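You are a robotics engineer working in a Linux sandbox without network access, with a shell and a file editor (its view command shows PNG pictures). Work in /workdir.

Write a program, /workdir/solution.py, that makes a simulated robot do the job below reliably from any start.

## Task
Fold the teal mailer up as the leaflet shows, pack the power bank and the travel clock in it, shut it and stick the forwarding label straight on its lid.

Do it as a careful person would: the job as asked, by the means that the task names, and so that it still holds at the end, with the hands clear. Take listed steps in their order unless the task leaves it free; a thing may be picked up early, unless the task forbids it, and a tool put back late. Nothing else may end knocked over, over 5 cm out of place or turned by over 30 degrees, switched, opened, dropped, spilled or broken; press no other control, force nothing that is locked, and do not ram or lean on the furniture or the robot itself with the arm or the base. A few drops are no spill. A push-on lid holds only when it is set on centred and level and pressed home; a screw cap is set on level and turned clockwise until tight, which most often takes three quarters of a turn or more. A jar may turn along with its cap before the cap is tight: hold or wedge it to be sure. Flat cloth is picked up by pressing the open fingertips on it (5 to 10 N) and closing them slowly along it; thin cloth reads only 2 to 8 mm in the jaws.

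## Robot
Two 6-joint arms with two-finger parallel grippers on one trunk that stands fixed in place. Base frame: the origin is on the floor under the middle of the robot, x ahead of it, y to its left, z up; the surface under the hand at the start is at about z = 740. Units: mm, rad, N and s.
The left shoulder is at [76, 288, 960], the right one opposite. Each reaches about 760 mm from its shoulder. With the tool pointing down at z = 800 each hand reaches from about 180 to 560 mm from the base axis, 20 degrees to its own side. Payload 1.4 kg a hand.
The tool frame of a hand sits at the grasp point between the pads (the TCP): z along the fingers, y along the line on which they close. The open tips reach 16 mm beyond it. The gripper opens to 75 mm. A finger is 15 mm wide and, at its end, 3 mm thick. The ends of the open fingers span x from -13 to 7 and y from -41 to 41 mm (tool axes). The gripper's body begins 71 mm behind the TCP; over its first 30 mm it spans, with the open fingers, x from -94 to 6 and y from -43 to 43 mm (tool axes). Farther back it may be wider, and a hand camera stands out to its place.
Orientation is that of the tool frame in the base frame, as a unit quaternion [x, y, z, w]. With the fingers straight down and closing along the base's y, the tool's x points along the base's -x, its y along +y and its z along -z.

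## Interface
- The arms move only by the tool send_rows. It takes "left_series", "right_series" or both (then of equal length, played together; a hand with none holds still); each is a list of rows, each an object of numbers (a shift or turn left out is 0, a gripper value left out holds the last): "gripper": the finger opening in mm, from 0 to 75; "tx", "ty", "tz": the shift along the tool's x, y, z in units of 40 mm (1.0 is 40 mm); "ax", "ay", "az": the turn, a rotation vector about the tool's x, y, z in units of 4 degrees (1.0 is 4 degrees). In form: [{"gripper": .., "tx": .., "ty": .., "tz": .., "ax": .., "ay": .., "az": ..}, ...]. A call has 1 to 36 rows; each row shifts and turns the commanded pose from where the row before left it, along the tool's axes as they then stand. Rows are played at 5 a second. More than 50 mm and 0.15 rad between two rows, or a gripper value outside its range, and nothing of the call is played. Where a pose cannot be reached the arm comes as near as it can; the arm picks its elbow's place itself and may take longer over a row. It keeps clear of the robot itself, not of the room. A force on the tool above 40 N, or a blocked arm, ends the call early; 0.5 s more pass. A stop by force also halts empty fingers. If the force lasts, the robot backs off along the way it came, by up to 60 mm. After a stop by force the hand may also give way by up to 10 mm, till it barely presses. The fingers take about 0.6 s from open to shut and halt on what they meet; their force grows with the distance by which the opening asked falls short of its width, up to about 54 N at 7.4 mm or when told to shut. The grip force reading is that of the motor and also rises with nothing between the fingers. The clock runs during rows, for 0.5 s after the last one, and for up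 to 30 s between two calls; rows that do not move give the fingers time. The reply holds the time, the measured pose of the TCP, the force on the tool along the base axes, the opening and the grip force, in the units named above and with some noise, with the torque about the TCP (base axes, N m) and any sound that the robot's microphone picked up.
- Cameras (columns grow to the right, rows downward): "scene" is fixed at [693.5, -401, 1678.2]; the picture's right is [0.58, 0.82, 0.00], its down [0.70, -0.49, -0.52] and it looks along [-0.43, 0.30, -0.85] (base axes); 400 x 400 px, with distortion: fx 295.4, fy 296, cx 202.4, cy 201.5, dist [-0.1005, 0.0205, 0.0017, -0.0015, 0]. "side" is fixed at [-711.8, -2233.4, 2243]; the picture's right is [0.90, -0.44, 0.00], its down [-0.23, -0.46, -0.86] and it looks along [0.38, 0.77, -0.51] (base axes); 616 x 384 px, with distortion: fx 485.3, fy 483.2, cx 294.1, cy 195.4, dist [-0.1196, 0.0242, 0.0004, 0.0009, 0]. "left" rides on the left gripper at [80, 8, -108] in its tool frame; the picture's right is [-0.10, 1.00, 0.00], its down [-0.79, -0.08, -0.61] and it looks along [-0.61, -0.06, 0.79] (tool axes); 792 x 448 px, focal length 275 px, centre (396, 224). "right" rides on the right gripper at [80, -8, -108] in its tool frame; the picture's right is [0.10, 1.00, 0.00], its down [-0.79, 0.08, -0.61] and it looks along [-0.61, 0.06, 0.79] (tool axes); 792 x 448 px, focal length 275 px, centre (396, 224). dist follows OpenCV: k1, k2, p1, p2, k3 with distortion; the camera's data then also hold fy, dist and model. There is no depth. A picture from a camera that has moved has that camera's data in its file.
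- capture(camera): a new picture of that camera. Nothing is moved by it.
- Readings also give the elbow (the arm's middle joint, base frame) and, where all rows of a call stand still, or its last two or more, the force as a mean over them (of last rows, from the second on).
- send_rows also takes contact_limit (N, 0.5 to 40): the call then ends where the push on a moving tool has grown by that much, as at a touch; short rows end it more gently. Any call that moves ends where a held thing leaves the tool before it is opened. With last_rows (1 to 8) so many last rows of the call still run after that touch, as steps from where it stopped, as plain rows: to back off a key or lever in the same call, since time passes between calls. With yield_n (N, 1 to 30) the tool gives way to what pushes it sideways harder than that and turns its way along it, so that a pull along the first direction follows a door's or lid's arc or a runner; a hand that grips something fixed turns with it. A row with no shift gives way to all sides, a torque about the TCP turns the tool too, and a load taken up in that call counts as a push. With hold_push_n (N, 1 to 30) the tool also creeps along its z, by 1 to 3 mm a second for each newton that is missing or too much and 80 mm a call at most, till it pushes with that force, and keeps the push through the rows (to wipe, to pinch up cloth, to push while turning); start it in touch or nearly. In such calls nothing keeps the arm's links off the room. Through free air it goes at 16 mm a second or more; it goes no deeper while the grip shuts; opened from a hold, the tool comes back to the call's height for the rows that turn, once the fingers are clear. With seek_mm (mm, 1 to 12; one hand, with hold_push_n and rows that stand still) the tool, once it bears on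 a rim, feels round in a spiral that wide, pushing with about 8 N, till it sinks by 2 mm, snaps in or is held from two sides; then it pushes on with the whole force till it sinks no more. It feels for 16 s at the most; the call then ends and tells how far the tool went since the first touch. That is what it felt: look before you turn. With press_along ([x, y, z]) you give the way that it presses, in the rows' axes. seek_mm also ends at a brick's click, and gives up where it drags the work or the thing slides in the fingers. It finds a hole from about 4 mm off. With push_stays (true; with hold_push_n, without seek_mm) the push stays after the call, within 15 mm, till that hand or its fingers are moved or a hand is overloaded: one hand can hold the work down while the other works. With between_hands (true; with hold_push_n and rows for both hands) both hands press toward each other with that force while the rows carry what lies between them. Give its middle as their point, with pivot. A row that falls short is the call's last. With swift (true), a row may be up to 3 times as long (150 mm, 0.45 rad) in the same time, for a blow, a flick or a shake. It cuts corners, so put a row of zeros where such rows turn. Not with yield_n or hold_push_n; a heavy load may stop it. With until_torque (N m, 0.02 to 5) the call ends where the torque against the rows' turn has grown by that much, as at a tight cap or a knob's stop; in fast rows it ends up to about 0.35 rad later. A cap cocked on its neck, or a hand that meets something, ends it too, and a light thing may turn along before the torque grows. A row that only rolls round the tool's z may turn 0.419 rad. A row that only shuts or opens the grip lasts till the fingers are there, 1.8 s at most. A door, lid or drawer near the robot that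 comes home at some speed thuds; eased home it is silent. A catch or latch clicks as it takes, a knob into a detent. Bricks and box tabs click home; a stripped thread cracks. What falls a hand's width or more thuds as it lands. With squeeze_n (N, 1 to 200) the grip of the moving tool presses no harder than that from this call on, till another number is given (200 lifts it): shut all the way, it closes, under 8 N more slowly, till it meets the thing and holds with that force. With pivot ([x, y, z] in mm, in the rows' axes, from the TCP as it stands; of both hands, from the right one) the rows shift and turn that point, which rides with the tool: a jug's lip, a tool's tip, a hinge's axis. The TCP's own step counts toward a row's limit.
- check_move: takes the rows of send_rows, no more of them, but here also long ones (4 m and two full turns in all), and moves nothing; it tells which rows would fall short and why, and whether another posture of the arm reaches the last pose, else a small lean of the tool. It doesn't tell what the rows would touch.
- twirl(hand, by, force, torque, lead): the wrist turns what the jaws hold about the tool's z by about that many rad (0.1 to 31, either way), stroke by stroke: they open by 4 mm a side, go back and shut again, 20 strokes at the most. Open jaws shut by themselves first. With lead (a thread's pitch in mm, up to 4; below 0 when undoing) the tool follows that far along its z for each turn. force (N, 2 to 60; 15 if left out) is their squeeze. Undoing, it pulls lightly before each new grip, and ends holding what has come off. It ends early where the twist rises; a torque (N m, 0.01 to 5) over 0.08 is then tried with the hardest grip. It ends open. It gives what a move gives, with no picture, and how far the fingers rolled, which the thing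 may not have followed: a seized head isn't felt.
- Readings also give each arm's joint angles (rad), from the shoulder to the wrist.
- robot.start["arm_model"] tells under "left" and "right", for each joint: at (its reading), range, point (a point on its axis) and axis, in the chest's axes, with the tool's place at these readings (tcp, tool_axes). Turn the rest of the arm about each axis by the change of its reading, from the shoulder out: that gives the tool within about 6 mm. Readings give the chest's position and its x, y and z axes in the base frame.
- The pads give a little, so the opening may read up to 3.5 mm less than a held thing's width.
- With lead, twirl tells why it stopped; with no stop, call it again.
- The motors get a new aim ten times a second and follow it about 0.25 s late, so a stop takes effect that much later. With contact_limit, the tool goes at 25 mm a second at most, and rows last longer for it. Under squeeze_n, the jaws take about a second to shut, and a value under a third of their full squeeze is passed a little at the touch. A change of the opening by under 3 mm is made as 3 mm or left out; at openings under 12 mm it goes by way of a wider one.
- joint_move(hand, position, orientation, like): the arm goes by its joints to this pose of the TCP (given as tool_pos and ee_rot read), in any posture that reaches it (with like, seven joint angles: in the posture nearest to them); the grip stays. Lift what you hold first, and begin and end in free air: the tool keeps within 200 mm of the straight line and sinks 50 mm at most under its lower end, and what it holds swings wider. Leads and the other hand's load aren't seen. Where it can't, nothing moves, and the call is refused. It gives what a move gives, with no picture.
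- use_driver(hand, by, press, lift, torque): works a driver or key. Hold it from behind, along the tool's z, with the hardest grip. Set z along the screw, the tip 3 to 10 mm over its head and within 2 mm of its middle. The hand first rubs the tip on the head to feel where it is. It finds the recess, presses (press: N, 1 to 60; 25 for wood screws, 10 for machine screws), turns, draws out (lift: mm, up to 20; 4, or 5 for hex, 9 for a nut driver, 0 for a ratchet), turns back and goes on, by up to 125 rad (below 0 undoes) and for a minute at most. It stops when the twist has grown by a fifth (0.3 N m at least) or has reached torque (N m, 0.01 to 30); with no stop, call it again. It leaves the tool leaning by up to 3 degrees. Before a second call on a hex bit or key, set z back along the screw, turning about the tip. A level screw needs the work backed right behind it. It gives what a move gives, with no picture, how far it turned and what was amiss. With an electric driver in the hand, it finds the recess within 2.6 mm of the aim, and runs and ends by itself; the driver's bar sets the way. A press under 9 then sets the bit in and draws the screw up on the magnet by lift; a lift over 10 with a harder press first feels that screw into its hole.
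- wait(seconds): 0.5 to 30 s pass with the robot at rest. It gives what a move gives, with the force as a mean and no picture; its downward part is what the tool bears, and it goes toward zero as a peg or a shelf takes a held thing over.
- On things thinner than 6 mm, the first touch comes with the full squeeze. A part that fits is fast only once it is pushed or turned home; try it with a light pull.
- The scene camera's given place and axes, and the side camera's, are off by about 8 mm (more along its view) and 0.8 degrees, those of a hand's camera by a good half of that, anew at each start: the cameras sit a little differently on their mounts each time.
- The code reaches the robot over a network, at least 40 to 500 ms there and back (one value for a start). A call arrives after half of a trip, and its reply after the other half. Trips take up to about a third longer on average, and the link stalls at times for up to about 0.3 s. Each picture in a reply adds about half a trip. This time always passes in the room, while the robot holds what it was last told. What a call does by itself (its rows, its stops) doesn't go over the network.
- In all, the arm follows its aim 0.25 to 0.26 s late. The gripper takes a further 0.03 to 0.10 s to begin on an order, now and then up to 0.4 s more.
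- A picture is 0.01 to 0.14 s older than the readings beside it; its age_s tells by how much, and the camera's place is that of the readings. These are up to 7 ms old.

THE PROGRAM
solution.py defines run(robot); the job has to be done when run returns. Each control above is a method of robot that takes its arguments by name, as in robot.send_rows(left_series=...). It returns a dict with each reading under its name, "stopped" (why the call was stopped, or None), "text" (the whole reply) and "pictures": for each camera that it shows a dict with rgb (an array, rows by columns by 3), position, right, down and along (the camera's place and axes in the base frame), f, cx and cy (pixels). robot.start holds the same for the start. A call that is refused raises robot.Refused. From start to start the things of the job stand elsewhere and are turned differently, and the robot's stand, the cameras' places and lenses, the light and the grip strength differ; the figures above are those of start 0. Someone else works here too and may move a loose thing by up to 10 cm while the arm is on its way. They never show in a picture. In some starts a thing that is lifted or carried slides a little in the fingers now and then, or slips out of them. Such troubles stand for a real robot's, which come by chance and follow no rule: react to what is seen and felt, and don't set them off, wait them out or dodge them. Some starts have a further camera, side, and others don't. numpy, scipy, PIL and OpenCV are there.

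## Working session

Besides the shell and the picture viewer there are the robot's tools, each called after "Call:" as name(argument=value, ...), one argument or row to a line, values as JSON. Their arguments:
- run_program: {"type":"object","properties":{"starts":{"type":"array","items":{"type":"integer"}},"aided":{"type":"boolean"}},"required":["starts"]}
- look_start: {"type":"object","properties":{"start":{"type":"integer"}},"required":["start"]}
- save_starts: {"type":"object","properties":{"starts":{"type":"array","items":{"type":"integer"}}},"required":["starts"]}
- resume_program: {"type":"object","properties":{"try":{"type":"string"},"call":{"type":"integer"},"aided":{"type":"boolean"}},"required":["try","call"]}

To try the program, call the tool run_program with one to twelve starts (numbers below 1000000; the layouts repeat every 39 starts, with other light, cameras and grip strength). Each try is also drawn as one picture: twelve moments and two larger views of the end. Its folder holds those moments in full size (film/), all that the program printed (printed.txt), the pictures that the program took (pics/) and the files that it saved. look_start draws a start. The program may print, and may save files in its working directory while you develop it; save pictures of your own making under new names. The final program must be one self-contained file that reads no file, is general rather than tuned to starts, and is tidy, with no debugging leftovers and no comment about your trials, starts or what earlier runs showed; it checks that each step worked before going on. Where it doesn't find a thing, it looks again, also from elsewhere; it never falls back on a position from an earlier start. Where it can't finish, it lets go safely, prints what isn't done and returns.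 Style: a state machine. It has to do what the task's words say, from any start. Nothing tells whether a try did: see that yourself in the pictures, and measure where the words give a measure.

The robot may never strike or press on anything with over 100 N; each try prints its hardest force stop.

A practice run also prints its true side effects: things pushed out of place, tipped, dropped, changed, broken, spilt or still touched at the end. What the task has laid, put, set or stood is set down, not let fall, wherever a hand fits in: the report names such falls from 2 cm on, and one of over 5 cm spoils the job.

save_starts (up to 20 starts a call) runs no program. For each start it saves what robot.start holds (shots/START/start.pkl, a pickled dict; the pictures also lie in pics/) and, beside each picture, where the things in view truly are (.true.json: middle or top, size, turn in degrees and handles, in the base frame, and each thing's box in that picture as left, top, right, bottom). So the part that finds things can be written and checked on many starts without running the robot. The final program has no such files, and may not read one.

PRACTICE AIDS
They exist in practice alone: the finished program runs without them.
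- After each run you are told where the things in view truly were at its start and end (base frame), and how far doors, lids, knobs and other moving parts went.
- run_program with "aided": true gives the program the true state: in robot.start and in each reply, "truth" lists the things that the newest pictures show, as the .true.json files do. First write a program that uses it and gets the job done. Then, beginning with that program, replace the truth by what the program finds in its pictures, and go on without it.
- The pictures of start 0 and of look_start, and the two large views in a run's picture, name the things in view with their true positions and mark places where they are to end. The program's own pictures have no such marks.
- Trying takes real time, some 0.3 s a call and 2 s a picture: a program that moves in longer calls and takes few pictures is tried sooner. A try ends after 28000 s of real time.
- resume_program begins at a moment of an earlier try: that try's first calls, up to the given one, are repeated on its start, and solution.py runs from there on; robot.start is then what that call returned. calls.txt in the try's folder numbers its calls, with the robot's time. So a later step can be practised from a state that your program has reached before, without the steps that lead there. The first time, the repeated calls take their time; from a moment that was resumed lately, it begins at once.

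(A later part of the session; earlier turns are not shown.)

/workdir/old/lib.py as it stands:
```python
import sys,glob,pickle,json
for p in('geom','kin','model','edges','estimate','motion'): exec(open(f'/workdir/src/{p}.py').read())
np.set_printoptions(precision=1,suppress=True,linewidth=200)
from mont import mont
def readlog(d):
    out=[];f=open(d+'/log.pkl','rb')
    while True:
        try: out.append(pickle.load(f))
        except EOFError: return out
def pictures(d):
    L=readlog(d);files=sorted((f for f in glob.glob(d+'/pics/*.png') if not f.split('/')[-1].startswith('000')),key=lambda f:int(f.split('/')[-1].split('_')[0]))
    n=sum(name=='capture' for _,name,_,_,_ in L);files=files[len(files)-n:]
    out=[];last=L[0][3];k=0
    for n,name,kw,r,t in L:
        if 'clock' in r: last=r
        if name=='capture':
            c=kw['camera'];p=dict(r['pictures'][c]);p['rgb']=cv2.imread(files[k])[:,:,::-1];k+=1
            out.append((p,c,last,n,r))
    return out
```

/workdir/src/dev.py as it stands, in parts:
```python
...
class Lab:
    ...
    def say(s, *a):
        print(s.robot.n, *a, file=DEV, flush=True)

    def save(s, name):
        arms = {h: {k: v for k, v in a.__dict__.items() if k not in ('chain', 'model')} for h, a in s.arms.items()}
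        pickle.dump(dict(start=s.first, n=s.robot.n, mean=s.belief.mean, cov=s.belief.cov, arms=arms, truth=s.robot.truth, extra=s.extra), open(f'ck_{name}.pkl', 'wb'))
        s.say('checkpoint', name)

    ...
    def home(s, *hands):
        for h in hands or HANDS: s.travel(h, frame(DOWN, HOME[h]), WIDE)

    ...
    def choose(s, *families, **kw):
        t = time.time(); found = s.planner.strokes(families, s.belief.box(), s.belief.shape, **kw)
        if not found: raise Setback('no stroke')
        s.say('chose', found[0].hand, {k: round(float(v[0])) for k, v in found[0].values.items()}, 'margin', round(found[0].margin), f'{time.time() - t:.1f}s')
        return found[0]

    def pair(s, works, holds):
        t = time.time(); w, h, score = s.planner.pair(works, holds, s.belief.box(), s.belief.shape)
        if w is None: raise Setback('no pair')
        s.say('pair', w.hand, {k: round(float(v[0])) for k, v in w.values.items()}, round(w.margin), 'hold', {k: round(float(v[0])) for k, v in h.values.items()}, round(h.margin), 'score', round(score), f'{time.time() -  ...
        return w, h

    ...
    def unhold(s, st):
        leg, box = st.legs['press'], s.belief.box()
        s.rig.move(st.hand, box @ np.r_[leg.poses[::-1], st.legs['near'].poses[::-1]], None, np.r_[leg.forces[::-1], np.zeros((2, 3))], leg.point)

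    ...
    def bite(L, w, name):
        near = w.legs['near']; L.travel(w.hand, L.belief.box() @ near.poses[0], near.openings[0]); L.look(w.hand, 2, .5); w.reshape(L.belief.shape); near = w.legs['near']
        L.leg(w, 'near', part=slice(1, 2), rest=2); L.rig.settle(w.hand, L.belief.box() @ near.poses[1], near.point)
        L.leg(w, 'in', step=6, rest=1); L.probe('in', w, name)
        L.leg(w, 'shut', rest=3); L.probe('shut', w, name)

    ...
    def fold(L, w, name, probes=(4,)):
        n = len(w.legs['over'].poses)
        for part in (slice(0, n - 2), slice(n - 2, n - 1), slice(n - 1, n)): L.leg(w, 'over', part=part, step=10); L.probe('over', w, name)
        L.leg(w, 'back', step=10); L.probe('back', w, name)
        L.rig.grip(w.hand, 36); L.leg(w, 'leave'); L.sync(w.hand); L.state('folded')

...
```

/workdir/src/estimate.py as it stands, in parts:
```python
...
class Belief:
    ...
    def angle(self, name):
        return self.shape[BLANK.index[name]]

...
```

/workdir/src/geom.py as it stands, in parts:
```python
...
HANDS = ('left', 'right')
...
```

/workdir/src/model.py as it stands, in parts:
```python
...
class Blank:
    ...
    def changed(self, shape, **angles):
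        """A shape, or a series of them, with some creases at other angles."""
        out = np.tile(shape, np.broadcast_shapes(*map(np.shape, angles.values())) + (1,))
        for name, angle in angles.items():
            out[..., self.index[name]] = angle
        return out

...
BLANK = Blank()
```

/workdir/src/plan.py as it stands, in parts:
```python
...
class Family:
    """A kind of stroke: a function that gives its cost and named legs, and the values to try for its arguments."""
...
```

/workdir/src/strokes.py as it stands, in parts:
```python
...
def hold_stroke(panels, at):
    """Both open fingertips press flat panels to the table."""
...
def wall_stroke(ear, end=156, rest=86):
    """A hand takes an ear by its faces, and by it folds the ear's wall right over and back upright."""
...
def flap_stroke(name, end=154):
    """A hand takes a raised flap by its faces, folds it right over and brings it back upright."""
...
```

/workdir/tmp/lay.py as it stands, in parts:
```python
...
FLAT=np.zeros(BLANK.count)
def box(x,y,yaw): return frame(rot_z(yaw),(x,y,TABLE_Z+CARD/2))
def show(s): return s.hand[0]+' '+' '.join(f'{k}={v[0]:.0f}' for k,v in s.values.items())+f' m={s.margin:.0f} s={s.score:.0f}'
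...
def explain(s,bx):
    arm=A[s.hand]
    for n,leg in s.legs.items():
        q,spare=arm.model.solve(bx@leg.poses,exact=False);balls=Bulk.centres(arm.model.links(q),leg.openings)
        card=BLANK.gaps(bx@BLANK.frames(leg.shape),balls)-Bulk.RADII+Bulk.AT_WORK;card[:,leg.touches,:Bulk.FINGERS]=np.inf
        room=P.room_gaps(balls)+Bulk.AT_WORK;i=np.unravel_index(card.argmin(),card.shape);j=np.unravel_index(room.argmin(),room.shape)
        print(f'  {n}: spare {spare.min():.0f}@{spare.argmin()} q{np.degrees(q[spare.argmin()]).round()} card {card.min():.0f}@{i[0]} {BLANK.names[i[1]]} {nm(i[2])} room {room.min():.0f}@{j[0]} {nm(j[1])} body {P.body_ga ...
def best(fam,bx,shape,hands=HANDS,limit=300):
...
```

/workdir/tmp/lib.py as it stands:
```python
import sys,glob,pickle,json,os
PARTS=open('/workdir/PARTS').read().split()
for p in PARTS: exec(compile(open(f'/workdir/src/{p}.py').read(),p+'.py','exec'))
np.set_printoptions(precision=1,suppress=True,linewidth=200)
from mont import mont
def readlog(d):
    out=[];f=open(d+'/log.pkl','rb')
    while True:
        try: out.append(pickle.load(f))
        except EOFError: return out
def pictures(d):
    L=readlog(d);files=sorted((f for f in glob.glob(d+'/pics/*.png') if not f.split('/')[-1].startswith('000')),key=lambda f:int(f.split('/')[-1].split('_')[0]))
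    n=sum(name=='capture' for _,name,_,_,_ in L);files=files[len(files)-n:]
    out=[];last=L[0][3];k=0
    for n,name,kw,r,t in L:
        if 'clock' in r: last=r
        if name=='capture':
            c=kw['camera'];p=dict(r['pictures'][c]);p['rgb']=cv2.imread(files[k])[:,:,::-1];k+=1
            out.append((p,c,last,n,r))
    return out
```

```bash
cd /workdir && cat src/plan.py src/strokes.py
```

```text
# ---------------------------------------------------------------- choosing strokes and routes

class Leg:
    """Part of a stroke: tool poses in the box frame, with the opening, push and mailer's shape at each."""

    def __init__(self, poses, opening, shape, point=TIP_END, touches=(), press=0.0, way=-UP):
        self.poses, self.point = poses, np.reshape(point, (-1, 3))[0]
        count = poses.shape[:-2]
        self.openings, self.shape = np.broadcast_to(opening, count), shape
        self.touches = np.isin(BLANK.names, touches)
        self.forces = np.broadcast_to(press, count)[..., None] * way


class Family:
    """A kind of stroke: a function that gives its cost and named legs, and the values to try for its arguments."""

    def __init__(self, build, **values):
        self.build, self.names = build, list(values)
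        self.rows = np.array(list(itertools.product(*values.values())), float)

    def poses(self, shape):
        cost, legs = self.build(shape, **{name: self.rows[:, [i]] for i, name in enumerate(self.names)})
        poses = [np.broadcast_to(leg.poses, (len(self.rows),) + leg.poses.shape[-3:]) for leg in legs.values()]
        return np.broadcast_to(cost, (len(self.rows), 1))[:, 0], np.concatenate(poses, 1)


class Stroke:
    """One member of a family, for one hand."""

    def __init__(self, family, row, hand, shape):
        self.family, self.hand = family, hand
        self.values = dict(zip(family.names, family.rows[row, :, None]))
        self.margin, self.balls = 0.0, None
        self.reshape(shape)

    def reshape(self, shape):
        cost, self.legs = self.family.build(shape, **self.values)
        self.cost = float(np.sum(cost))

    @property
    def score(self):
        return min(self.margin, Planner.AMPLE) - self.cost


class Planner:
    """Knows what is in the way, and finds strokes and routes that keep clear of it."""
    AMPLE, BERTH, APART = 14.0, 28.0, 14.0

    def __init__(self, arms, belief):
        self.arms, self.belief = arms, belief
        self.blocks = {'stand': STAND}
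        self.random = np.random.default_rng(0)

    def room_gaps(self, balls, ignore=()):
        gaps = balls[..., 2] - TABLE_Z
        for name, block in self.blocks.items():
            if name not in ignore:
                gaps = np.minimum(gaps, np.where(np.arange(len(Bulk.RADII)) < Bulk.LOWER, block.gaps(balls), np.inf))
        return gaps - Bulk.RADII

    def rate(self, stroke, box, ignore=()):
        """The least room that a stroke has, to things (mm) or to the joints' limits (degrees)."""
        arm, margins, swept = self.arms[stroke.hand], [], []
        for leg in stroke.legs.values():
            q, spare = arm.model.solve(box @ leg.poses, exact=False)
            urged = q + arm.model.strain(q, rotate(box[:3, :3], leg.forces), leg.point)
            balls, commanded = (Bulk.centres(links, leg.openings) for links in (arm.model.links(q), arm.chain.forward(urged)))
            card = BLANK.gaps(box @ BLANK.frames(leg.shape), balls) - Bulk.RADII
            card[:, leg.touches, :Bulk.FINGERS] = np.inf
            gaps = np.minimum(card.min(1), self.room_gaps(balls, ignore)) + Bulk.AT_WORK
            margins += [spare.min(), arm.model.spare(urged).min() + 4, gaps.min(), self.body_gap(commanded).min(),
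                        50 - np.degrees(np.abs(np.diff(q, axis=0)).max(initial=0))]
            swept.append([balls, commanded])
        stroke.margin, stroke.balls = min(margins), np.concatenate(swept, 1)

    @staticmethod
    def body_gap(commanded):
        """The room left before the robot would refuse a command as too near its own stand."""
        return (STAND.gaps(commanded) - Bulk.RADII)[..., :Bulk.LOWER].min(-1) - 12

    def strokes(self, families, box, shape, hands=HANDS, count=1, limit=150, ignore=(), least=0):
        """The best strokes of some families, the best first."""
        promising = []
        for family in families:
            cost, poses = family.poses(shape)
            for hand in hands:
                spare = self.arms[hand].model.solve(box @ poses, exact=False)[1].min(1)
                bound = np.minimum(spare, self.AMPLE) - cost
                promising += [(bound[row], family, row, hand) for row in np.flatnonzero(spare > 0)]
        promising.sort(key=lambda entry: -entry[0])
        found = []
        for bound, family, row, hand in promising[:limit]:
            if len(found) >= count and found[count - 1].score >= bound:
                break
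            stroke = Stroke(family, row, hand, shape)
            self.rate(stroke, box, ignore)
            if stroke.margin > least:
                found = sorted(found + [stroke], key=lambda s: -s.score)
        return found[:count]

    def pair(self, works, holds, box, shape):
        """The best stroke for one hand together with a hold for the other, and their score."""
        best = None, None, -np.inf
        for hand in HANDS:
            workers = self.strokes(works, box, shape, [hand], count=10)
            if not workers:
                continue
            shapes = np.concatenate([np.reshape(leg.shape, (-1, BLANK.count)) for leg in workers[0].legs.values()])
            panels = box @ BLANK.frames(shapes)
            for hold in self.strokes(holds, box, shape, [OTHER[hand]], count=60):
                pressed = hold.balls[:, -1]
                card = BLANK.gaps(panels, pressed[0]) - Bulk.RADII + Bulk.AT_WORK
                card[:, hold.legs['press'].touches, :Bulk.FINGERS] = np.inf
                for work in workers:
                    margin, cost = min(work.margin, hold.margin, card.min(), self.AMPLE), work.cost + hold.cost
                    if margin > 0 and margin - cost > best[2]:
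                        margin = min(margin, min(map(np.min, map(Bulk.between, pressed, work.balls))) - self.APART)
                        if margin > 0 and margin - cost > best[2]:
                            best = work, hold, margin - cost
        return best

    def route(self, hand, goal, opening):
        """Joint angles by way of which the hand gets to a frame, clear of everything."""
        arm, others = self.arms[hand], self.arms[OTHER[hand]].balls
        panels = self.belief.box() @ BLANK.frames(self.belief.shape)

        def gaps(q):
            balls, commanded = (Bulk.centres(links, opening) for links in (arm.model.links(q), arm.chain.forward(q)))
            card = BLANK.gaps(panels, balls).min(-2) - Bulk.RADII
            arms = np.minimum(Bulk.between(balls, others[0]), Bulk.between(commanded, others[1]))
            return np.minimum(np.min([card, self.room_gaps(balls), arms], (0, -1)), self.body_gap(commanded) + 12)

        def length(a, b):
            return np.linalg.norm((a - b) * (400, 400, 330, 230, 180, 110), axis=-1)
        ends = np.array([arm.q, arm.joint_path(goal)])
        end_gaps = gaps(ends)

        def clear(q):
            allowed = np.min([gap + 0.2 * length(q, end) for gap, end in zip(end_gaps, ends)], 0)
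            return gaps(q) > np.minimum(self.BERTH, allowed) - 3
        backed = [frame(None, up * UP) @ T @ frame(None, -back * UP) for T in (arm.tool, goal)
                  for back, up in ((40, 0), (90, 0), (0, 40), (0, 90), (60, 60), (30, 150))]
        backed, spare = arm.model.solve(np.array(backed), exact=False)
        about = ends[0] + self.random.uniform(-0.2, 1.2, (90, 1)) * (ends[1] - ends[0])
        about += self.random.normal((0, -0.25, 0, -0.1, 0, 0), (0.3, 0.3, 0.25, 0.4, 0.3, 0.4), (90, 6))
        nodes = np.r_[backed[spare > 0], np.clip(about, *(arm.chain.limits + (0.15, -0.15)).T)]
        nodes = np.r_[ends, nodes[clear(nodes)]]
        costs, checked = length(nodes[:, None], nodes) + 40, set()
        for _ in range(400):
            before = csgraph.dijkstra(csr_matrix(costs), indices=1, return_predecessors=True)[1]
            if before[0] < 0:
                break
            way = [0]
            while way[-1] != 1:
                way.append(before[way[-1]])
            for a, b in zip(way, way[1:]):
                if (a, b) not in checked and not clear(np.linspace(nodes[a], nodes[b], int(costs[a, b] / 14))).all():
                    costs[a, b] = costs[b, a] = 0
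                    break
                checked.add((a, b))
            else:
                return self.paced(nodes[way], length)
        raise Setback(f'the {hand} hand has no free way')

    @staticmethod
    def paced(corners, length):
        """Rows along straight lines of joint angles, slow at the corners."""
        rows = []
        for a, b in zip(corners, corners[1:]):
            t = np.linspace(0, 1, int(length(a, b) / 32) + 3)[1:, None]
            rows.append(a + (b - a) * (t - 0.7 * np.sin(2 * np.pi * t) / (2 * np.pi)))
        return np.concatenate(rows)


# ---------------------------------------------------------------- strokes
#
# Most strokes are laid out in a crease's frame: x out along the unfolded panel, y along the crease, z the way
# it folds. The fingers close across the crease. 'side' is the end of the crease that the camera faces, 'lean'
# tilts the hand toward its camera, 'roll' tilts it the way the panel folds.

LENGTH = {'front': FRONT_END - FLOOR_Y, 'front_ear': 50.6, 'back_ear': 50.6, 'wing': 53.0, 'inner': INNER_END - INNER_X, 'tuck': TUCK_END - TUCK_Y}


def across(side, lean, roll):
    return rot_y(-roll) @ pointing(-UP, vectors(0, side, 0)) @ rot_y(-lean)


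def fingertip(lean, offset=0.0):
    """The tool point that touches first when the hand leans; offset picks a finger."""
    return vectors(np.clip(0.4 * lean, -4, 4), offset, 16)


def pinch_stroke(name, push=14, length=None, gap=6, inward=0.2):
    """One fingertip pins the card behind a crease, the other catches the flap's edge, and the hand rolls it up."""
    length = length or LENGTH[name.rstrip('RL')]
    inside = WIDE - length - gap

    def build(shape, side, lean, roll, along):
        crease, start = BLANK.crease(name, shape), shape[BLANK.index[name]]
        touches = (name, BLANK.names[BLANK.parent[BLANK.index[name]]])

        def leg(rolls, heights, opening, angles, press=0.0, inward=0.0):
            point = fingertip(lean, -side * opening / 2)
            poses = crease @ placed(across(side, lean, rolls), vectors(-inside, along, heights), point)
            return Leg(poses, opening, BLANK.changed(shape, **{name: angles}), fingertip(lean, -side * 28), touches,
                       push * press, -UP - inward * crease[:3, 0])
        steps = np.array([0.5, 1, 1, 0.7, 0.4])
        return 0.05 * np.abs(lean - 10) + 0.25 * (55 - roll), {
            'near': leg(-2.4, np.array([55, 9]), WIDE, start),
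            'press': leg(-2.4, np.array([5, 1, -2, -2, 0, 0, 0]), WIDE, start, np.array([0, 0, 0, 0, 0.3, 0.65, 1])),
            'shut': leg(-2.4, np.array([0]), length + inside, start, 1, inward),
            'roll': leg(roll * steps, 0, length + inside - 2, 45 * steps, 1, inward),
            'open': leg(0.4 * roll, np.array([0]), WIDE, 20, 0.7),
            'leave': leg(roll * np.array([0.4, 0.2]), np.array([25, 60]), WIDE, 20)}
    return build


def hold_stroke(panels, at):
    """Both open fingertips press flat panels to the table."""
    def build(shape, x, y, facing, lean, opening=50.0):
        R = rot_z(facing) @ across(1, lean, 0)
        shape = BLANK.changed(shape, **dict.fromkeys(panels, 0.0))

        def leg(heights, press):
            poses = placed(R, vectors(at[0] + x, at[1] + y, heights), fingertip(lean))
            return Leg(poses, opening, shape, fingertip(lean), panels, press)
        return 0.04 * np.abs(lean - 10), {
            'near': leg(np.array([50, 12]), 0), 'press': leg(np.array([4, 0, 0, 0]), np.array([0, 4, 8, 10]))}
    return build


def held(name, lean, side, along, depth, angles):
    """The tool's frame, in a crease's frame, with a flap between its fingers."""
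    reach = LENGTH[name.rstrip('RL')] - depth
    return placed(across(side, lean, angles - 90), vectors(reach * cos(angles), along, reach * sin(angles)), fingertip(lean))


def bite_legs(name, shape, side, lean, along, slope, opening=36.0):
    """The fingers come down a slope, one under a raised flap and one over it, and shut. Also gives their depth."""
    length, crease, start = LENGTH[name.rstrip('RL')], BLANK.crease(name, shape), shape[BLANK.index[name]]
    R, point = across(side, lean, slope - 90), fingertip(lean)
    depth = np.minimum(24, (length * sin(start) - 4.0) / sin(slope))
    aside = opening / 2 - np.clip((start - 10) / 4, 2, 16)
    u = length * cos(start) - depth * cos(slope) - aside * sin(slope)
    z = length * sin(start) - depth * sin(slope) + aside * cos(slope)
    way = np.array([60, 34])
    outside = (u + way * cos(slope), z + way * sin(slope)) if start > 30 else (u + 26, z + np.array([40, 0]))
    return depth, {
        'near': Leg(crease @ placed(R, vectors(outside[0], along, outside[1]), point), opening, shape),
        'in': Leg(crease @ placed(R, vectors(u, along, z), point), opening, shape, touches=(name,)),
        'shut': Leg(crease @ held(name, lean, side, along, depth, slope), 0.0, shape, touches=(name,))}


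def wall_stroke(ear, end=156, rest=86):
    """A hand takes an ear by its faces, and by it folds the ear's wall right over and back upright."""
    wall = ear.split('_')[0]

    def build(shape, side, lean, along, slope, middle, last):
        depth, legs = bite_legs(ear, shape, side, lean, along, slope)

        def leg(angles, opening=0.0, back=0.0):
            bends = middle + np.where(angles < 90, slope - middle, 1.1 * (middle - last)) * cos(angles)
            poses = BLANK.crease(ear, BLANK.changed(shape, **{wall: angles})) @ held(ear, lean, side, along, depth, bends)
            return Leg(poses @ frame(None, -np.reshape(back, (-1, 1)) * UP), opening,
                       BLANK.changed(shape, **{wall: angles, ear: bends}), touches=(ear,))
        legs.update(over=leg(np.linspace(14, end, 10)), back=leg(np.linspace(end - 16, rest, 4)),
                    leave=leg(np.array([rest, rest]), 36.0, [15, 50]))
        return 0.08 * np.abs(slope - 35) + 0.05 * np.abs(last), legs
    return build


def flap_stroke(name, end=154):
    """A hand takes a raised flap by its faces, folds it right over and brings it back upright."""
    def build(shape, side, lean, along, slope):
        depth, legs = bite_legs(name, shape, side, lean, along, slope)

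        def leg(angles, opening=0.0, back=0.0):
            poses = BLANK.crease(name, shape) @ held(name, lean, side, along, depth, angles)
            return Leg(poses @ frame(None, -np.reshape(back, (-1, 1)) * UP), opening,
                       BLANK.changed(shape, **{name: angles}), touches=(name,))
        legs.update(over=leg(np.linspace(70, end, 6)), back=leg(np.linspace(end - 16, 86, 4)),
                    leave=leg(np.array([86, 86]), 36.0, [15, 50]))
        return 0.08 * np.abs(slope - 35) + 0.05 * np.abs(lean), legs
    return build


def clamp_stroke(name, push=7.0):
    """A hand takes a standing panel by its faces."""
    def build(shape, side, lean, along):
        grip = BLANK.crease(name, shape) @ held(name, lean, side, along, 24, shape[BLANK.index[name]])

        def leg(back, opening, press=0.0):
            return Leg(grip @ frame(None, -np.reshape(back, (-1, 1)) * UP), opening, shape, touches=(name,), press=press)
        return 0.05 * np.abs(lean - 10), {
            'near': leg([70, 42], 30.0), 'in': leg([0], 30.0), 'press': leg([0], 0.0, push)}
    return build


def poke_stroke(name, radius, push):
    """The shut fingertips push a flap right over, and let it come back."""
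    point = np.array([0, 0, 12.0])

    def build(shape, up, along, lean, twist, first, last):
        crease, start = BLANK.crease(name, shape), shape[BLANK.index[name]]

        def leg(angles, gap, press=0.0, back=0.0):
            slopes = first + (last - first) * np.clip(angles / 130, 0, 1)
            R = across(up, lean, slopes - 90) @ rot_z(twist)
            place = vectors(radius * cos(angles) + gap * sin(angles), along, radius * sin(angles) - gap * cos(angles))
            way = rotate(crease[:3, :3], vectors(-sin(angles), 0, cos(angles)))
            poses = crease @ placed(R, place, point) @ frame(None, -np.reshape(back, (-1, 1)) * UP)
            return Leg(poses, 0.0, BLANK.changed(shape, **{name: angles}), point, (name,), press, way)
        over, back = np.linspace(start, 158, 9), np.linspace(140, 85, 4)
        return 0.05 * np.abs(first + 35) + 0.04 * np.abs(last - 45) + 0.06 * np.abs(lean - 35), {
            'near': leg(np.array([start, start]), np.array([20, 14]), back=[45, 0]),
            'over': leg(over, 6, push * np.clip((over - start) / 25, 0, 1)),
            'back': leg(back, 6, push * (back - 85) / 70),
            'leave': leg(np.array([85, 85]), 14, back=[5, 55])}
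    return build


def roll_stroke(end, radius=44.0, moment=170.0):
    """One fingertip rolls a side up and over; the other finger backs the outer wall, and the two shut on it."""
    panels = [name + end for name in ('outer', 'top', 'inner')]

    def build(shape, side, lean, along, first):
        crease = BLANK.crease(panels[0], shape)

        def leg(outer, bend, slopes, gap=3.0, load=0.0, back=0.0, opening=None):
            outer, bend, slopes = (np.asarray(v, float) for v in (outer, bend, slopes))
            shapes, flap = BLANK.changed(shape, **dict(zip(panels, (outer, bend, bend)))), outer + 2 * bend
            u = WALL * cos(outer) + 7 * cos(outer + bend) + radius * cos(flap) + gap * sin(flap)
            z = WALL * sin(outer) + 7 * sin(outer + bend) + radius * sin(flap) - gap * cos(flap)
            if opening is None:
                opening = np.where(flap > 140, (3 - u) / sin(slopes), np.clip(z - 25, 4, 66))
            point = fingertip(lean, -side * opening / 2)
            poses = crease @ placed(across(side, lean, slopes - 90), vectors(u, along, z), point)
            lever = np.where(bend > 30, radius, np.hypot(u, z))
            way = rotate(crease[:3, :3], vectors(-sin(flap) * (flap < 180), 0, cos(flap)))
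            return Leg(poses @ frame(None, -np.reshape(back, (-1, 1)) * UP), opening, shapes, fingertip(lean), panels,
                       load * moment / lever, way)
        rise = np.array([12, 24, 38, 52, 66, 80, 90, 90])
        return 0.06 * np.abs(lean - 20) + 0.2 * np.abs(first - 35), {
            'near': leg([5, 5], 0, first, back=[70, 30]),
            'up': leg(rise, np.array([0, 0, 1, 2, 3, 4, 6, 20]), first + (58 - first) * np.clip(rise / 45 - 1, 0, 1), load=1),
            'over': leg(np.full(5, 90), [32, 44, 54, 63, 72], [60, 70, 84, 90, 90], load=1),
            'shut': leg([90], [88], 90),
            'leave': leg([90, 90], [88, 88], 90, back=[0, 75], opening=30.0)}
    return build
```

```bash
cd /workdir && cat src/dev.py exp.py build.sh dry.py last.sh; cat tmp/lay.py tmp/maps.py
```

```text
import pickle, time, sys, os, warnings
warnings.filterwarnings('ignore', category=RuntimeWarning)
np.set_printoptions(precision=1, suppress=True, linewidth=200)
DEV = open('dev.txt', 'w')

class Log:
    def __init__(s, robot):
        s.robot = robot; s.start = robot.start; s.Refused = robot.Refused; s.n = 0; s.truth = {}
        s.f = open('log.pkl', 'wb'); s.dump('start', {}, robot.start)
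    def dump(s, name, kw, r):
        r = dict(r); r['pictures'] = {c: {k: v for k, v in p.items() if k != 'rgb'} for c, p in r.get('pictures', {}).items()}
        s.now = {t['name']: t for t in r.get('truth', [])}; s.truth.update(s.now)
        pickle.dump((s.n, name, kw, r, time.time()), s.f); s.f.flush()
        for l in r.get('text', '').split('\n'):
            if 'short' in l or 'stopped' in l or 'sound' in l or 'hear' in l or 'click' in l: print('   !!', s.n, l, file=DEV, flush=True)
    def __getattr__(s, name):
        def call(**kw):
            s.n += 1
            r = getattr(s.robot, name)(**kw); s.dump(name, kw, r); return r
        return call

SHORT = {'teal mailer ' + k: v for k, v in {'front wall': 'front', 'back wall': 'back', 'lid': 'lid', 'tuck flap': 'tuck', **{f'{a} {b}': c + d for a, d in (('left', 'L'), ('right', 'R')) for b, c in (('front ear', 'front_ear'), ('back ear', 'back_ear'), ('lid wing', 'wing'), ('outer wall', 'outer'), ('wall top', 'top'), ('inner wall', 'inner'))}}.items()}
def true_angles(log): return {SHORT[n]: t['now'] for n, t in log.now.items() if n in SHORT}
HOME = {'left': [230, 330, 960], 'right': [230, -330, 960]}


class Lab:
    def __init__(s, robot, resume=None):
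        s.robot = Log(robot)
        st = pickle.load(open(resume, 'rb')) if resume else None
        if st: s.robot.start = st['start']; s.robot.n = st['n']
        s.first = {k: v for k, v in s.robot.start.items() if k != 'pictures'}
        s.rig = Rig(s.robot); s.arms = s.rig.arms
        s.belief = Belief({h: s.arms[h].model for h in HANDS}); s.planner = Planner(s.arms, s.belief); s.extra = {}
        if st:
            s.belief.adopt(st['mean'], st['cov']); s.robot.truth.update(st['truth']); s.extra = st.get('extra', {})
            for h in HANDS: s.arms[h].__dict__.update(st['arms'][h])
        s.place_things()

    def place_things(s):
        for n in ('power bank', 'travel clock', 'forwarding label'):
            t = s.robot.truth.get(n)
            if t and n == 'forwarding label': s.planner.blocks['feeder'] = Block(frame(rot_z(t['yaw'] + 90), t['centre']) @ frame(None, (20, 0, -37)), (75, 62, 39))
            elif t: s.planner.blocks[n] = Block(frame(rot_z(t['yaw']), t['centre']), np.array(t['size']) / 2)

    def say(s, *a):
        print(s.robot.n, *a, file=DEV, flush=True)

    def save(s, name):
        arms = {h: {k: v for k, v in a.__dict__.items() if k not in ('chain', 'model')} for h, a in s.arms.items()}
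        pickle.dump(dict(start=s.first, n=s.robot.n, mean=s.belief.mean, cov=s.belief.cov, arms=arms, truth=s.robot.truth, extra=s.extra), open(f'ck_{name}.pkl', 'wb'))
        s.say('checkpoint', name)

    def tip(s, hand, point=TIP_END):
        return apply(inverse(s.belief.box()) @ s.arms[hand].tool, point)

    def state(s, tag='', hand=None, cams=()):
        for c in cams: s.robot.capture(camera=c)
        m = s.robot.now.get('teal mailer', {})
        s.say(tag, *([f'tip {s.tip(hand)} w {s.arms[hand].width} F {s.arms[hand].force}'] if hand else []), '|', m.get('centre'), m.get('yaw'), m.get('tilt'),
              ' '.join(f'{k}={v:.0f}' for k, v in sorted(true_angles(s.robot).items()) if abs(v) > 0.5))

    def travel(s, hand, goal, opening=None):
        arm = s.arms[hand]
        path = s.planner.route(hand, goal, max(arm.width, opening or 0))
        s.rig.play({hand: (arm.commands(path), opening)}, rest=2)

    def home(s, *hands):
        for h in hands or HANDS: s.travel(h, frame(DOWN, HOME[h]), WIDE)

    def leg(s, stroke, name, part=slice(None), openings=None, **kw):
        leg, box = stroke.legs[name], s.belief.box()
        return s.rig.move(stroke.hand, box @ leg.poses[part], leg.openings[part] if openings is None else openings, rotate(box[:3, :3], leg.forces[part]), leg.point, **kw)

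    def look(s, hand, shift=0, twist=0, true_shape=True, reaches=(20, 14, 9, 6, 4, 3)):
        shot = s.rig.shot(hand)
        if true_shape:
            for k, v in true_angles(s.robot).items(): s.belief.expect(k, v, 1.0)
        s.belief.loosen(shift, twist)
        mean, cov, ed = s.belief.fit([shot], reaches); s.belief.adopt(mean, cov)
        s.say('look', hand, *([len(ed[0].miss), ed[0].sought, np.median(abs(ed[0].miss)).round(2)] if ed else []), s.belief.mean[s.belief.PLACE][[0, 1, 5]], 'true', s.robot.truth['teal mailer']['centre'], s.robot.truth['teal mailer']['yaw'])

    def true_shape(s, cam='scene'):
        s.robot.capture(camera=cam)
        for k, v in true_angles(s.robot).items(): s.belief.expect(k, v, 1.0)

    def calibrate(s, count=6):
        m = s.robot.truth['teal mailer']; c = np.array(m['centre']); rng = np.random.default_rng(2)
        s.belief.put(c[0], c[1], m['yaw'], 15, 3)
        s.home()
        shots = {h: [] for h in HANDS}
        for h in HANDS:
            arm, sg = s.arms[h], SIDE[h]
            while len(shots[h]) < count:
                p = c + [rng.uniform(-130, 100), sg*rng.uniform(-40, 200), 0]; p[2] = rng.uniform(800, 900)
                R = rot_z(-sg*rng.uniform(-40, 110)) @ rot_y(rng.uniform(-30, 25)) @ rot_x(rng.uniform(-35, 35)) @ DOWN
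                cam = p + R @ [80, 0, -108]; v = R @ unit([-.45, 0, .89])
                hit = cam + v*(740-cam[2])/v[2]
                if v[2] > -0.4 or np.linalg.norm(hit-c) > 130 or p[0] < 280 or (p[2] < 860 and p[1] > 170): continue
                if arm.model.solve(frame(R, p))[1] < 8: continue
                s.travel(h, frame(R, p), WIDE); s.rig.grip(h, WIDE); shots[h].append(s.rig.shot(h))
            s.home(h)
            s.say(h, 'tips', s.belief.see_fingertips(h, shots[h][0].view, fingertip_pixels([x.view for x in shots[h]])))
        for i in range(count):
            for h in HANDS:
                mean, cov, ed = s.belief.fit([shots[h][i]], (30, 20, 14, 9, 6, 4, 3) if i < 3 else (9, 6, 4, 3)); s.belief.adopt(mean, cov)
        s.say('calibrated', s.belief.mean[s.belief.PLACE])

    def choose(s, *families, **kw):
        t = time.time(); found = s.planner.strokes(families, s.belief.box(), s.belief.shape, **kw)
        if not found: raise Setback('no stroke')
        s.say('chose', found[0].hand, {k: round(float(v[0])) for k, v in found[0].values.items()}, 'margin', round(found[0].margin), f'{time.time() - t:.1f}s')
        return found[0]

    def pair(s, works, holds):
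        t = time.time(); w, h, score = s.planner.pair(works, holds, s.belief.box(), s.belief.shape)
        if w is None: raise Setback('no pair')
        s.say('pair', w.hand, {k: round(float(v[0])) for k, v in w.values.items()}, round(w.margin), 'hold', {k: round(float(v[0])) for k, v in h.values.items()}, round(h.margin), 'score', round(score), f'{time.time() - t:.1f}s')
        return w, h

    def hold(s, st):
        near = st.legs['near']; s.travel(st.hand, s.belief.box() @ near.poses[0], near.openings[0])
        s.leg(st, 'near', part=slice(1, 2), rest=1); s.leg(st, 'press', rest=1)

    def unhold(s, st):
        leg, box = st.legs['press'], s.belief.box()
        s.rig.move(st.hand, box @ np.r_[leg.poses[::-1], st.legs['near'].poses[::-1]], None, np.r_[leg.forces[::-1], np.zeros((2, 3))], leg.point)

    def probe(s, tag, st, name):
        leg = next(iter(st.legs.values())); arm = s.arms[st.hand]; s.robot.capture(camera=st.hand)
        K = s.belief.box() @ BLANK.crease(name, s.belief.shape); p = apply(inverse(K) @ arm.tool, leg.point)
        s.state(f'{tag} tip {p} r {np.hypot(p[0], p[2]):.0f} a {np.degrees(np.arctan2(p[2], p[0])):.0f} w {arm.width} F {K[:3, :3].T @ arm.force}')

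    def pinch(L, name, roll, leans, alongs, push=14, squeeze=8, gap=5, hands=HANDS):
        st = L.choose(Family(pinch_stroke(name, push, None, gap, 0.15), side=(1, -1), lean=leans, roll=[roll], along=alongs), hands=hands); h = st.hand; arm = L.arms[h]
        side = st.values['side'][0]; lean = st.values['lean'][0]; K = BLANK.crease(name, L.belief.shape)
        def tips(): return ' '.join(str(apply(inverse(L.belief.box() @ K) @ arm.tool, fingertip(lean, s * side * arm.width / 2))) for s in (-1, 1))
        def state(tag, cams=()): L.state(f'{tag} {tips()} w {arm.width} F {(L.belief.box() @ K)[:3, :3].T @ arm.force}', cams=cams)
        near = st.legs['near']; L.travel(h, L.belief.box() @ near.poses[0], WIDE); L.look(h, 1, .3)
        L.leg(st, 'near', part=slice(1, 2), rest=2); L.rig.settle(h, L.belief.box() @ near.poses[1], near.point)
        L.leg(st, 'press', rest=2)
        L.leg(st, 'shut', openings=54, squeeze_n=squeeze, rest=3); state('shut')
        try:
            L.leg(st, 'roll', part=slice(0, 3), openings=54, angle=7); state('top', [h])
            L.leg(st, 'roll', part=slice(3, 5), openings=54, angle=7); state('back', [h])
            L.leg(st, 'open', rest=2)
        except Setback as e: L.say(e); L.rig.grip(h, WIDE)
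        L.leg(st, 'leave', squeeze_n=200); L.look(h, 2, .5); state('done')
        return h

    def bite(L, w, name):
        near = w.legs['near']; L.travel(w.hand, L.belief.box() @ near.poses[0], near.openings[0]); L.look(w.hand, 2, .5); w.reshape(L.belief.shape); near = w.legs['near']
        L.leg(w, 'near', part=slice(1, 2), rest=2); L.rig.settle(w.hand, L.belief.box() @ near.poses[1], near.point)
        L.leg(w, 'in', step=6, rest=1); L.probe('in', w, name)
        L.leg(w, 'shut', rest=3); L.probe('shut', w, name)

    def sync(L, hand):
        """place from truth, refined by a look"""
        L.true_shape(); m = L.robot.truth['teal mailer']; off = L.extra.setdefault('off', np.zeros(3))
        L.belief.put(m['centre'][0] + off[0], m['centre'][1] + off[1], m['yaw'] + off[2], 4, 1.5); L.look(hand)

    def fold(L, w, name, probes=(4,)):
        n = len(w.legs['over'].poses)
        for part in (slice(0, n - 2), slice(n - 2, n - 1), slice(n - 1, n)): L.leg(w, 'over', part=part, step=10); L.probe('over', w, name)
        L.leg(w, 'back', step=10); L.probe('back', w, name)
        L.rig.grip(w.hand, 36); L.leg(w, 'leave'); L.sync(w.hand); L.state('folded')

    def clamp(L, st):
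        near = st.legs['near']; h = st.hand; L.travel(h, L.belief.box() @ near.poses[0], near.openings[0]); L.look(h, 2, .5); st.reshape(L.belief.shape); near = st.legs['near']
        L.leg(st, 'near', part=slice(1, 2), rest=1); L.leg(st, 'in', rest=2); L.rig.settle(h, L.belief.box() @ st.legs['in'].poses[0])
        L.rig.grip(h, 0, rest=3); L.extra['grip'] = inverse(L.belief.box()) @ L.arms[h].tool; L.extra['holder'] = h; L.state('clamped', h, [h])

    def shift(L, x=None, y=None, yaw=None, lift=0, press=0):
        h = L.extra['holder']; p = L.belief.mean[L.belief.PLACE]
        if x is not None: p[0], p[1], p[5] = x, y, yaw
        goal = frame(None, lift * UP) @ L.belief.box() @ L.extra['grip']
        L.rig.move(h, goal, step=12, angle=4, rest=2)
        if press: L.rig.move(h, [goal] * 3, forces=np.array([.4, .8, 1])[:, None] * press * -UP, rest=2)
        else: L.rig.settle(h, goal)
        L.state('shifted', h, ['scene'])

    def unclamp(L):
        h = L.extra['holder']; L.rig.move(h, L.belief.box() @ L.extra['grip'], rest=1); L.rig.grip(h, 30); L.rig.move(h, L.arms[h].tool @ frame(None, (0, 0, -65))); L.sync(h)

    def carry(L, x, y, yaw, hands=HANDS):
        fam = Family(clamp_stroke('front'), side=(1, -1), lean=(-15, 0, 15, 30), along=(-40, 0, 40)); target = frame(rot_z(yaw), (x, y, 741.4)); best = None
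        for st in L.planner.strokes([fam], L.belief.box(), L.belief.shape, hands, count=20):
            a = st.score; L.planner.rate(st, target)
            if best is None or min(a, st.score) > best[0]: best = min(a, st.score), st
        L.clamp(best[1]); L.shift(x, y, yaw); L.unclamp(); return best[1].hand


def run(robot):
    import traceback
    try: trial(robot)
    except Exception: print(''.join(l for l in traceback.format_exc().splitlines(True) if not l.strip().startswith(('~', '^')))[-900:], file=DEV, flush=True)


def ratchet(L, name, h, side, lean, along, roll, close, squeeze=8, push=14):
    arm = L.arms[h]; start = L.belief.angle(name); length = LENGTH[name.rstrip('RL')]
    st = Stroke(Family(pinch_stroke(name, push, length * cos(start), 6, 0.1), side=[side], lean=[lean], roll=[roll], along=[along]), 0, h, L.belief.shape)
    K = BLANK.crease(name, L.belief.shape)
    def tips(): return ' '.join(str(apply(inverse(L.belief.box() @ K) @ arm.tool, fingertip(lean, s * side * arm.width / 2))) for s in (-1, 1))
    def state(tag, cams=()): L.state(f'{tag} {tips()} w {arm.width} F {(L.belief.box() @ K)[:3, :3].T @ arm.force}', cams=cams)
    near = st.legs['near']; L.travel(h, L.belief.box() @ near.poses[0], WIDE)
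    L.leg(st, 'near', part=slice(1, 2), rest=2); L.rig.settle(h, L.belief.box() @ near.poses[1], near.point)
    L.leg(st, 'press', rest=2)
    L.leg(st, 'shut', openings=close, squeeze_n=squeeze, rest=3); state('shut', [h])
    inside = WIDE - length * cos(start) - 6; box = L.belief.box()
    def go(r, w):
        T = box @ K @ placed(across(side, lean, r), (-inside, along, 0), fingertip(lean, -side * arm.width / 2))
        L.rig.move(h, T, w, push * -UP, fingertip(lean, -side * 28), angle=5, rest=1); state(f'roll {r}', [h])
    for r in np.linspace(0, roll, 5)[1:]: go(r, close)
    go(roll, close)
    go(roll / 2, 55); go(roll / 3, WIDE)
    L.leg(st, 'leave', squeeze_n=200); L.look(h, 2, .5); state('done')


def trial(robot):
    L = Lab(robot, '/workdir/runs/042_start34/ck_cal.pkl')
    L.extra['off'] = np.array([-3, 1, 0.])
    h = L.pinch('front_earL', 35, (10,), (76,)); L.save('ear1')
    if L.belief.angle('front_earL') < 1: L.belief.expect('front_earL', 18, 1)
    ratchet(L, 'front_earL', h, 1, 10, 78, 40, 30); L.save('ear2')
    # friction test
    hold = L.choose(Family(hold_stroke(['outerL', 'floor'], (-100, 0)), x=[0], y=[0], facing=range(0, 360, 30), lean=[10, 25]), hands=['left']); L.hold(hold)
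    L.rig.move('left', L.belief.box() @ hold.legs['press'].poses[-1], forces=15 * -UP, rest=1)
    arm = L.arms['right']; R = rot_z(20) @ DOWN; p = apply(L.belief.box(), (100, 0, 0))
    L.travel('right', placed(R, p + 40 * UP, TIP_END), 0)
    for z, f in ((8, 0), (0, 8)):
        L.rig.move('right', placed(R, p + z * UP, TIP_END), rest=1); L.rig.move('right', [placed(R, p + z * UP, TIP_END)] * 2, forces=f * -UP, rest=2)
        for d in (0, 15, 30, 45, 60, 30, 0):
            L.rig.move('right', placed(R, p + z * UP + d * unit([-1, -.3, 0]) * -1 * 0 + d * apply(frame(L.belief.box()[:3, :3]), (1, 0, 0)), TIP_END), forces=f * -UP, step=6, rest=2)
            L.say(f, d, L.tip('right'), L.belief.box()[:3, :3].T @ arm.force)
    L.state('end', cams=['scene'])
#!/bin/bash
# usage: build.sh [extra parts in src/]; PARTS + dev + extras + exp.py
cd /workdir; for p in $(cat PARTS) dev "$@"; do cat src/$p.py; done > solution.py; cat exp.py >> solution.py
"""Kinematic dry run of solution.py: catches crashes and unreachable poses."""
import sys,os,pickle,runpy,numpy as np
os.makedirs('/workdir/tmp/dry',exist_ok=True);os.chdir('/workdir/tmp/dry')
S=runpy.run_path('/workdir/solution.py');G=S['run'].__globals__
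Rotation=G['Rotation'];N=sys.argv[1] if len(sys.argv)>1 else '3'
class Fake:
    class Refused(Exception):pass
    def __init__(s):
        s.start=pickle.load(open(f'/workdir/shots/{N}/start.pkl','rb'));s.arms=None
        import json
        s.start['truth']=json.load(open(f'/workdir/shots/{N}/pics/000_scene.true.json'))['things'];s.pics=s.start['pictures']
    def link(s):
        if s.arms is None:
            import gc
            rig=[o for o in gc.get_objects() if type(o).__name__=='Rig'][0]
            s.rig=rig;s.arms=rig.arms;s.q={h:a.q.copy() for h,a in s.arms.items()};s.w={h:a.width for h,a in s.arms.items()};s.clock=0
    def reply(s):
        r=dict(s.start);r['pictures']={};r['stopped']=None;r['text']='';r['clock']=s.clock;r['truth']=[]
        for h,a in s.arms.items():
            T=a.chain.forward(s.q[h])[0];r[h+'_tool_pos']=T[:3,3];r[h+'_ee_rot']=Rotation.from_matrix(T[:3,:3]).as_quat()
            r[h+'_joint angles']=np.insert(s.q[h],2,0);r[h+'_grip_width']=s.w[h]
        return r
    def send_rows(s,**kw):
        s.link()
        for h,a in s.arms.items():
            rows=kw.get(h+'_series')
            if not rows:continue
            assert len(rows)<=36
            for r in rows:
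                assert 40*np.linalg.norm([r.get(k,0) for k in('tx','ty','tz')])<=50 and np.radians(4*np.linalg.norm([r.get(k,0) for k in('ax','ay','az')]))<=.15
                if 'gripper' in r: s.w[h]=max(r['gripper'],2)
            s.q[h]=a.q_command-np.clip(a.q_command-s.q[h],-a.FRICTION,a.FRICTION);n=len(rows)
        s.clock+=.7+.2*n
        return s.reply()
    def wait(s,seconds): s.link();s.clock+=seconds;return s.reply()
    def check_move(s,**kw): return {'text':''}
    def capture(s,camera):
        s.link();p=dict(s.pics[camera]);p['rgb']=np.zeros_like(p['rgb'])
        if camera in s.arms:
            a=s.arms[camera];C=a.chain.forward(s.q[camera])[0]@a.model.mount
            p.update(position=C[:3,3],right=C[:3,0],down=C[:3,1],along=C[:3,2])
        return {'pictures':{camera:p},'truth':[],'text':''}
f=Fake()
try: S['run'](f);print('dry ok, clock',round(f.clock))
finally: os.system('grep -e chose -e pair -e Error -e Setback -e line dev.txt')
#!/bin/bash
cd /workdir/runs; d=$(ls -d [0-9]* | tail -1); echo $d; cat $d/dev.txt | cut -c1-${1:-260} | tail -${2:-80}
from lib import *
import time
st=pickle.load(open('/workdir/shots/3/start.pkl','rb'));A={h:Arm(h,st) for h in HANDS}
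B=Belief({h:A[h].model for h in HANDS});P=Planner(A,B)
FLAT=np.zeros(BLANK.count)
def box(x,y,yaw): return frame(rot_z(yaw),(x,y,TABLE_Z+CARD/2))
def show(s): return s.hand[0]+' '+' '.join(f'{k}={v[0]:.0f}' for k,v in s.values.items())+f' m={s.margin:.0f} s={s.score:.0f}'
def nm(i): return 'tip' if i%18<7 and i<36 else 'fin' if i<36 else 'palm' if i<48 else 'cyl' if i<53 else 'cam' if i<60 else 'wrist' if i<65 else 'arm'
def explain(s,bx):
    arm=A[s.hand]
    for n,leg in s.legs.items():
        q,spare=arm.model.solve(bx@leg.poses,exact=False);balls=Bulk.centres(arm.model.links(q),leg.openings)
        card=BLANK.gaps(bx@BLANK.frames(leg.shape),balls)-Bulk.RADII+Bulk.AT_WORK;card[:,leg.touches,:Bulk.FINGERS]=np.inf
        room=P.room_gaps(balls)+Bulk.AT_WORK;i=np.unravel_index(card.argmin(),card.shape);j=np.unravel_index(room.argmin(),room.shape)
        print(f'  {n}: spare {spare.min():.0f}@{spare.argmin()} q{np.degrees(q[spare.argmin()]).round()} card {card.min():.0f}@{i[0]} {BLANK.names[i[1]]} {nm(i[2])} room {room.min():.0f}@{j[0]} {nm(j[1])} body {P.body_gap(balls).min():.0f}')
def best(fam,bx,shape,hands=HANDS,limit=300):
    out=[]
    cost,poses=fam.poses(shape)
    for h in hands:
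        spare=A[h].model.solve(bx@poses,exact=False)[1].min(1);bound=np.minimum(spare,14)-cost
        for r in np.argsort(-bound)[:limit]:
            if out and max(o.score for o in out)>=bound[r]: break
            s=Stroke(fam,r,h,shape);P.rate(s,bx);out.append(s)
    return max(out,key=lambda s:s.score)
from lay import *
NH=len(Bulk.HAND)
def hand_balls(poses,openings):
    local=Bulk.HAND[:,:3]+np.asarray(openings,float)[...,None,None]*Bulk.SPREAD
    return local@np.swapaxes(poses[...,:3,:3],-1,-2)+poses[...,None,:3,3]
def local_margin(s,lift=0):
    m=99
    for leg in s.legs.values():
        b=hand_balls(leg.poses,leg.openings)
        card=BLANK.gaps(BLANK.frames(leg.shape),b)-Bulk.RADII[:NH];card[:,leg.touches,:Bulk.FINGERS]=np.inf
        m=min(m,(np.minimum(card.min(1),b[...,2]+1.4+lift-Bulk.RADII[:NH])+Bulk.AT_WORK[:NH]).min())
    return m
XS=np.arange(280,561,40);YS=np.arange(200,-201,-50)
def maps(fam,shape,hands,yaws,least=0,lift=0,xs=XS,ys=YS,tops=3):
    cost,poses=fam.poses(shape)
    lm=np.array([local_margin(Stroke(fam,r,'left',shape),lift) for r in range(len(cost))])
    ok=np.flatnonzero(lm>least);print(len(ok),'of',len(cost),'clear; best',lm.max().round())
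    if not len(ok): return
    out=np.full((len(hands),len(yaws),len(xs),len(ys)),-99.);arg=np.zeros(out.shape,int)
    big=np.r_[36:NH]
    for a,h in enumerate(hands):
      for k,yaw in enumerate(yaws):
        for i,x in enumerate(xs):
            for j,y in enumerate(ys):
                T=frame(None,(0,0,lift))@box(x,y,yaw)@poses[ok]
                sp=np.minimum(A[h].model.solve(T,exact=False)[1].min(1),lm[ok]+4)
                g=np.flatnonzero(sp>-3)
                if not len(g): continue
                pts=np.r_[Bulk.HAND[big,:3],[WRIST]];rad=np.r_[Bulk.RADII[big],50]
                b=pts@np.swapaxes(T[g][...,:3,:3],-1,-2)+T[g][...,None,:3,3]
                sc=np.minimum(sp[g],(STAND.gaps(b)-rad).min((1,2))-12)
                out[a,k,i,j]=sc.max();arg[a,k,i,j]=ok[g[sc.argmax()]]
    for a,h in enumerate(hands):
        ks=[k for k in range(len(yaws)) if out[a,k].max()>3]
        print(h,'  '.join(f'yaw {yaws[k]}'.ljust(len(ys)) for k in ks))
        if not ks: continue
        for i in range(len(xs))[::-1]:
            print(f'{xs[i]:4d} ','  '.join(''.join('.' if v<0 else str(min(9,int(v/3))) for v in out[a,k,i]) for k in ks))
        for f in np.argsort(-out[a].ravel())[:tops]:
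            k,i,j=np.unravel_index(f,out[a].shape);print('    ',xs[i],ys[j],yaws[k],round(out[a,k,i,j]),dict(zip(fam.names,fam.rows[arg[a,k,i,j]].astype(int).tolist())))
    return out
```

View /workdir/start0/pics/000_scene.png

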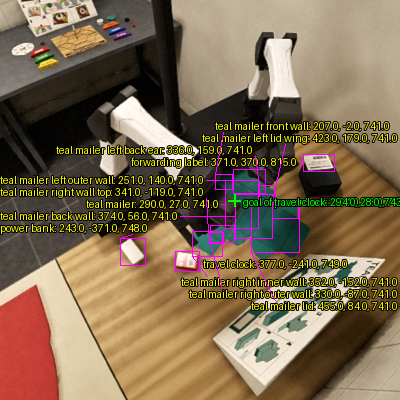

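```bash
cd /workdir && cat > exp.py <<'EOF'


def trial(robot):
    L = Lab(robot, '/workdir/runs/044_start34/ck_ear2.pkl')
    L.extra['off'] = np.array([-3, 1, 0.])
    L.say(L.belief.angle('front_earL'), L.belief.mean[L.belief.PLACE])
    works = [Family(wall_stroke('front_earL', 104, 58), side=(1, -1), lean=range(-30, 50, 10), along=(84, 92, 100), slope=(40, 50, 60), middle=(0, 20, 40), last=[0])]
    holds = [Family(hold_stroke(['outerR', 'floor', 'topR', 'innerR'], (100, 0)), x=(-40, 0, 40), y=[0], facing=range(0, 360, 30), lean=[10, 25])]
    w, hold = L.pair(works, holds)
    L.hold(hold); L.bite(w, 'front_earL'); L.unhold(hold); L.home(hold.hand)
    L.fold(w, 'front'); L.home(w.hand); L.save('half')
    w = L.choose(Family(flap_stroke('front'), side=(1, -1), lean=range(-30, 50, 10), along=(-50, -25, 0, 25, 50), slope=[round(L.belief.angle('front')) if L.belief.angle('front') > 5 else 55]))
    L.bite(w, 'front'); L.fold(w, 'front'); L.home(w.hand); L.save('front')
EOF
./build.sh && python3 dry.py 34
```

```text
  File "/workdir/solution.py", line 1433, in run
  File "/workdir/solution.py", line 1443, in trial
    w, hold = L.pair(works, holds)
  File "/workdir/solution.py", line 1355, in pair
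    if w is None: raise Setback('no pair')
<run_path>.Setback: no pairTraceback (most recent call last):
  File "/workdir/dry.py", line 44, in <module>
    try: S['run'](f);print('dry ok, clock',round(f.clock))
                                                 ^^^^^^^
AttributeError: 'Fake' object has no attribute 'clock'
```

```bash
cd /workdir/tmp && cat > t1.py <<'EOF'
from maps import *
sh=BLANK.changed(FLAT,front_earL=23)
fam=Family(wall_stroke('front_earL', 104, 58), side=(1, -1), lean=range(-30, 50, 10), along=(84, 92, 100), slope=(40, 50, 60), middle=(0, 20, 40), last=[0])
bx=box(414,-25,-120)
for h in HANDS:
    s=best(fam,bx,sh,[h]);print(show(s));explain(s,bx)
EOF
python3 t1.py; cat /workdir/tmp/dry/dev.txt | head -3
```

```text
l side=1 lean=40 along=92 slope=40 middle=0 last=0 m=-3 s=-3
  near: spare 27@0 q[  2.  33. 129. -12.  35.   8.] card 27@1 front_earL tip room 17@1 tip body 104
  in: spare 29@0 q[  6.  40. 133. -28.  37.  14.] card 41@0 outerL tip room 17@0 tip body 92
  shut: spare 29@0 q[  6.  40. 132. -27.  37.  13.] card 42@0 front tip room 29@0 palm body 93
  over: spare -3@9 q[ 8. 81. 43. 91. 49. 61.] card 4@9 innerL fin room 5@9 palm body 107
  back: spare 18@0 q[ 7. 69. 66. 70. 45. 54.] card 8@0 innerL fin room 9@0 fin body 202
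  leave: spare 20@1 q[ 4. 60. 70. 68. 47. 22.] card 30@0 innerL fin room 30@0 fin body 208
r side=1 lean=40 along=100 slope=50 middle=0 last=0 m=-123 s=-125
  near: spare -89@0 q[ 61.  88.  14. 119. 129.  91.] card 17@1 front tip room 19@1 tip body 12
  in: spare -76@0 q[ 61.  92.  14. 115. 129.  91.] card 16@0 front tip room 19@0 tip body 12
  shut: spare -75@0 q[ 61.  91.  14. 116. 129.  91.] card 35@0 front tip room 24@0 cam body 12
  over: spare -123@9 q[ 49.  94.  14. 124.  90. -18.] card -17@5 front palm room 28@9 palm body 24
  back: spare -120@0 q[ 51.  94.  14. 122.  97.  -4.] card -17@0 front palm room 30@0 fin body 89
  leave: spare -123@1 q[ 50.  88.  14. 121.  99.  33.] card -2@0 front fin room 43@0 fin body 93
79 22.387846137231023 [ 413.4  -25.4  741.4   -0.    -0.  -119.2]
Traceback (most recent call last):
  File "/workdir/solution.py", line 1433, in run
```

```bash
cd /workdir && sed -i "s/wall_stroke('front_earL', 104, 58)/wall_stroke('front_earL', 92, 52)/" exp.py && ./build.sh && python3 dry.py 34 2>&1 | tail -5
```

```text
Traceback (most recent call last):
  File "/workdir/dry.py", line 44, in <module>
    try: S['run'](f);print('dry ok, clock',round(f.clock))
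                                                 ^^^^^^^
AttributeError: 'Fake' object has no attribute 'clock'
```

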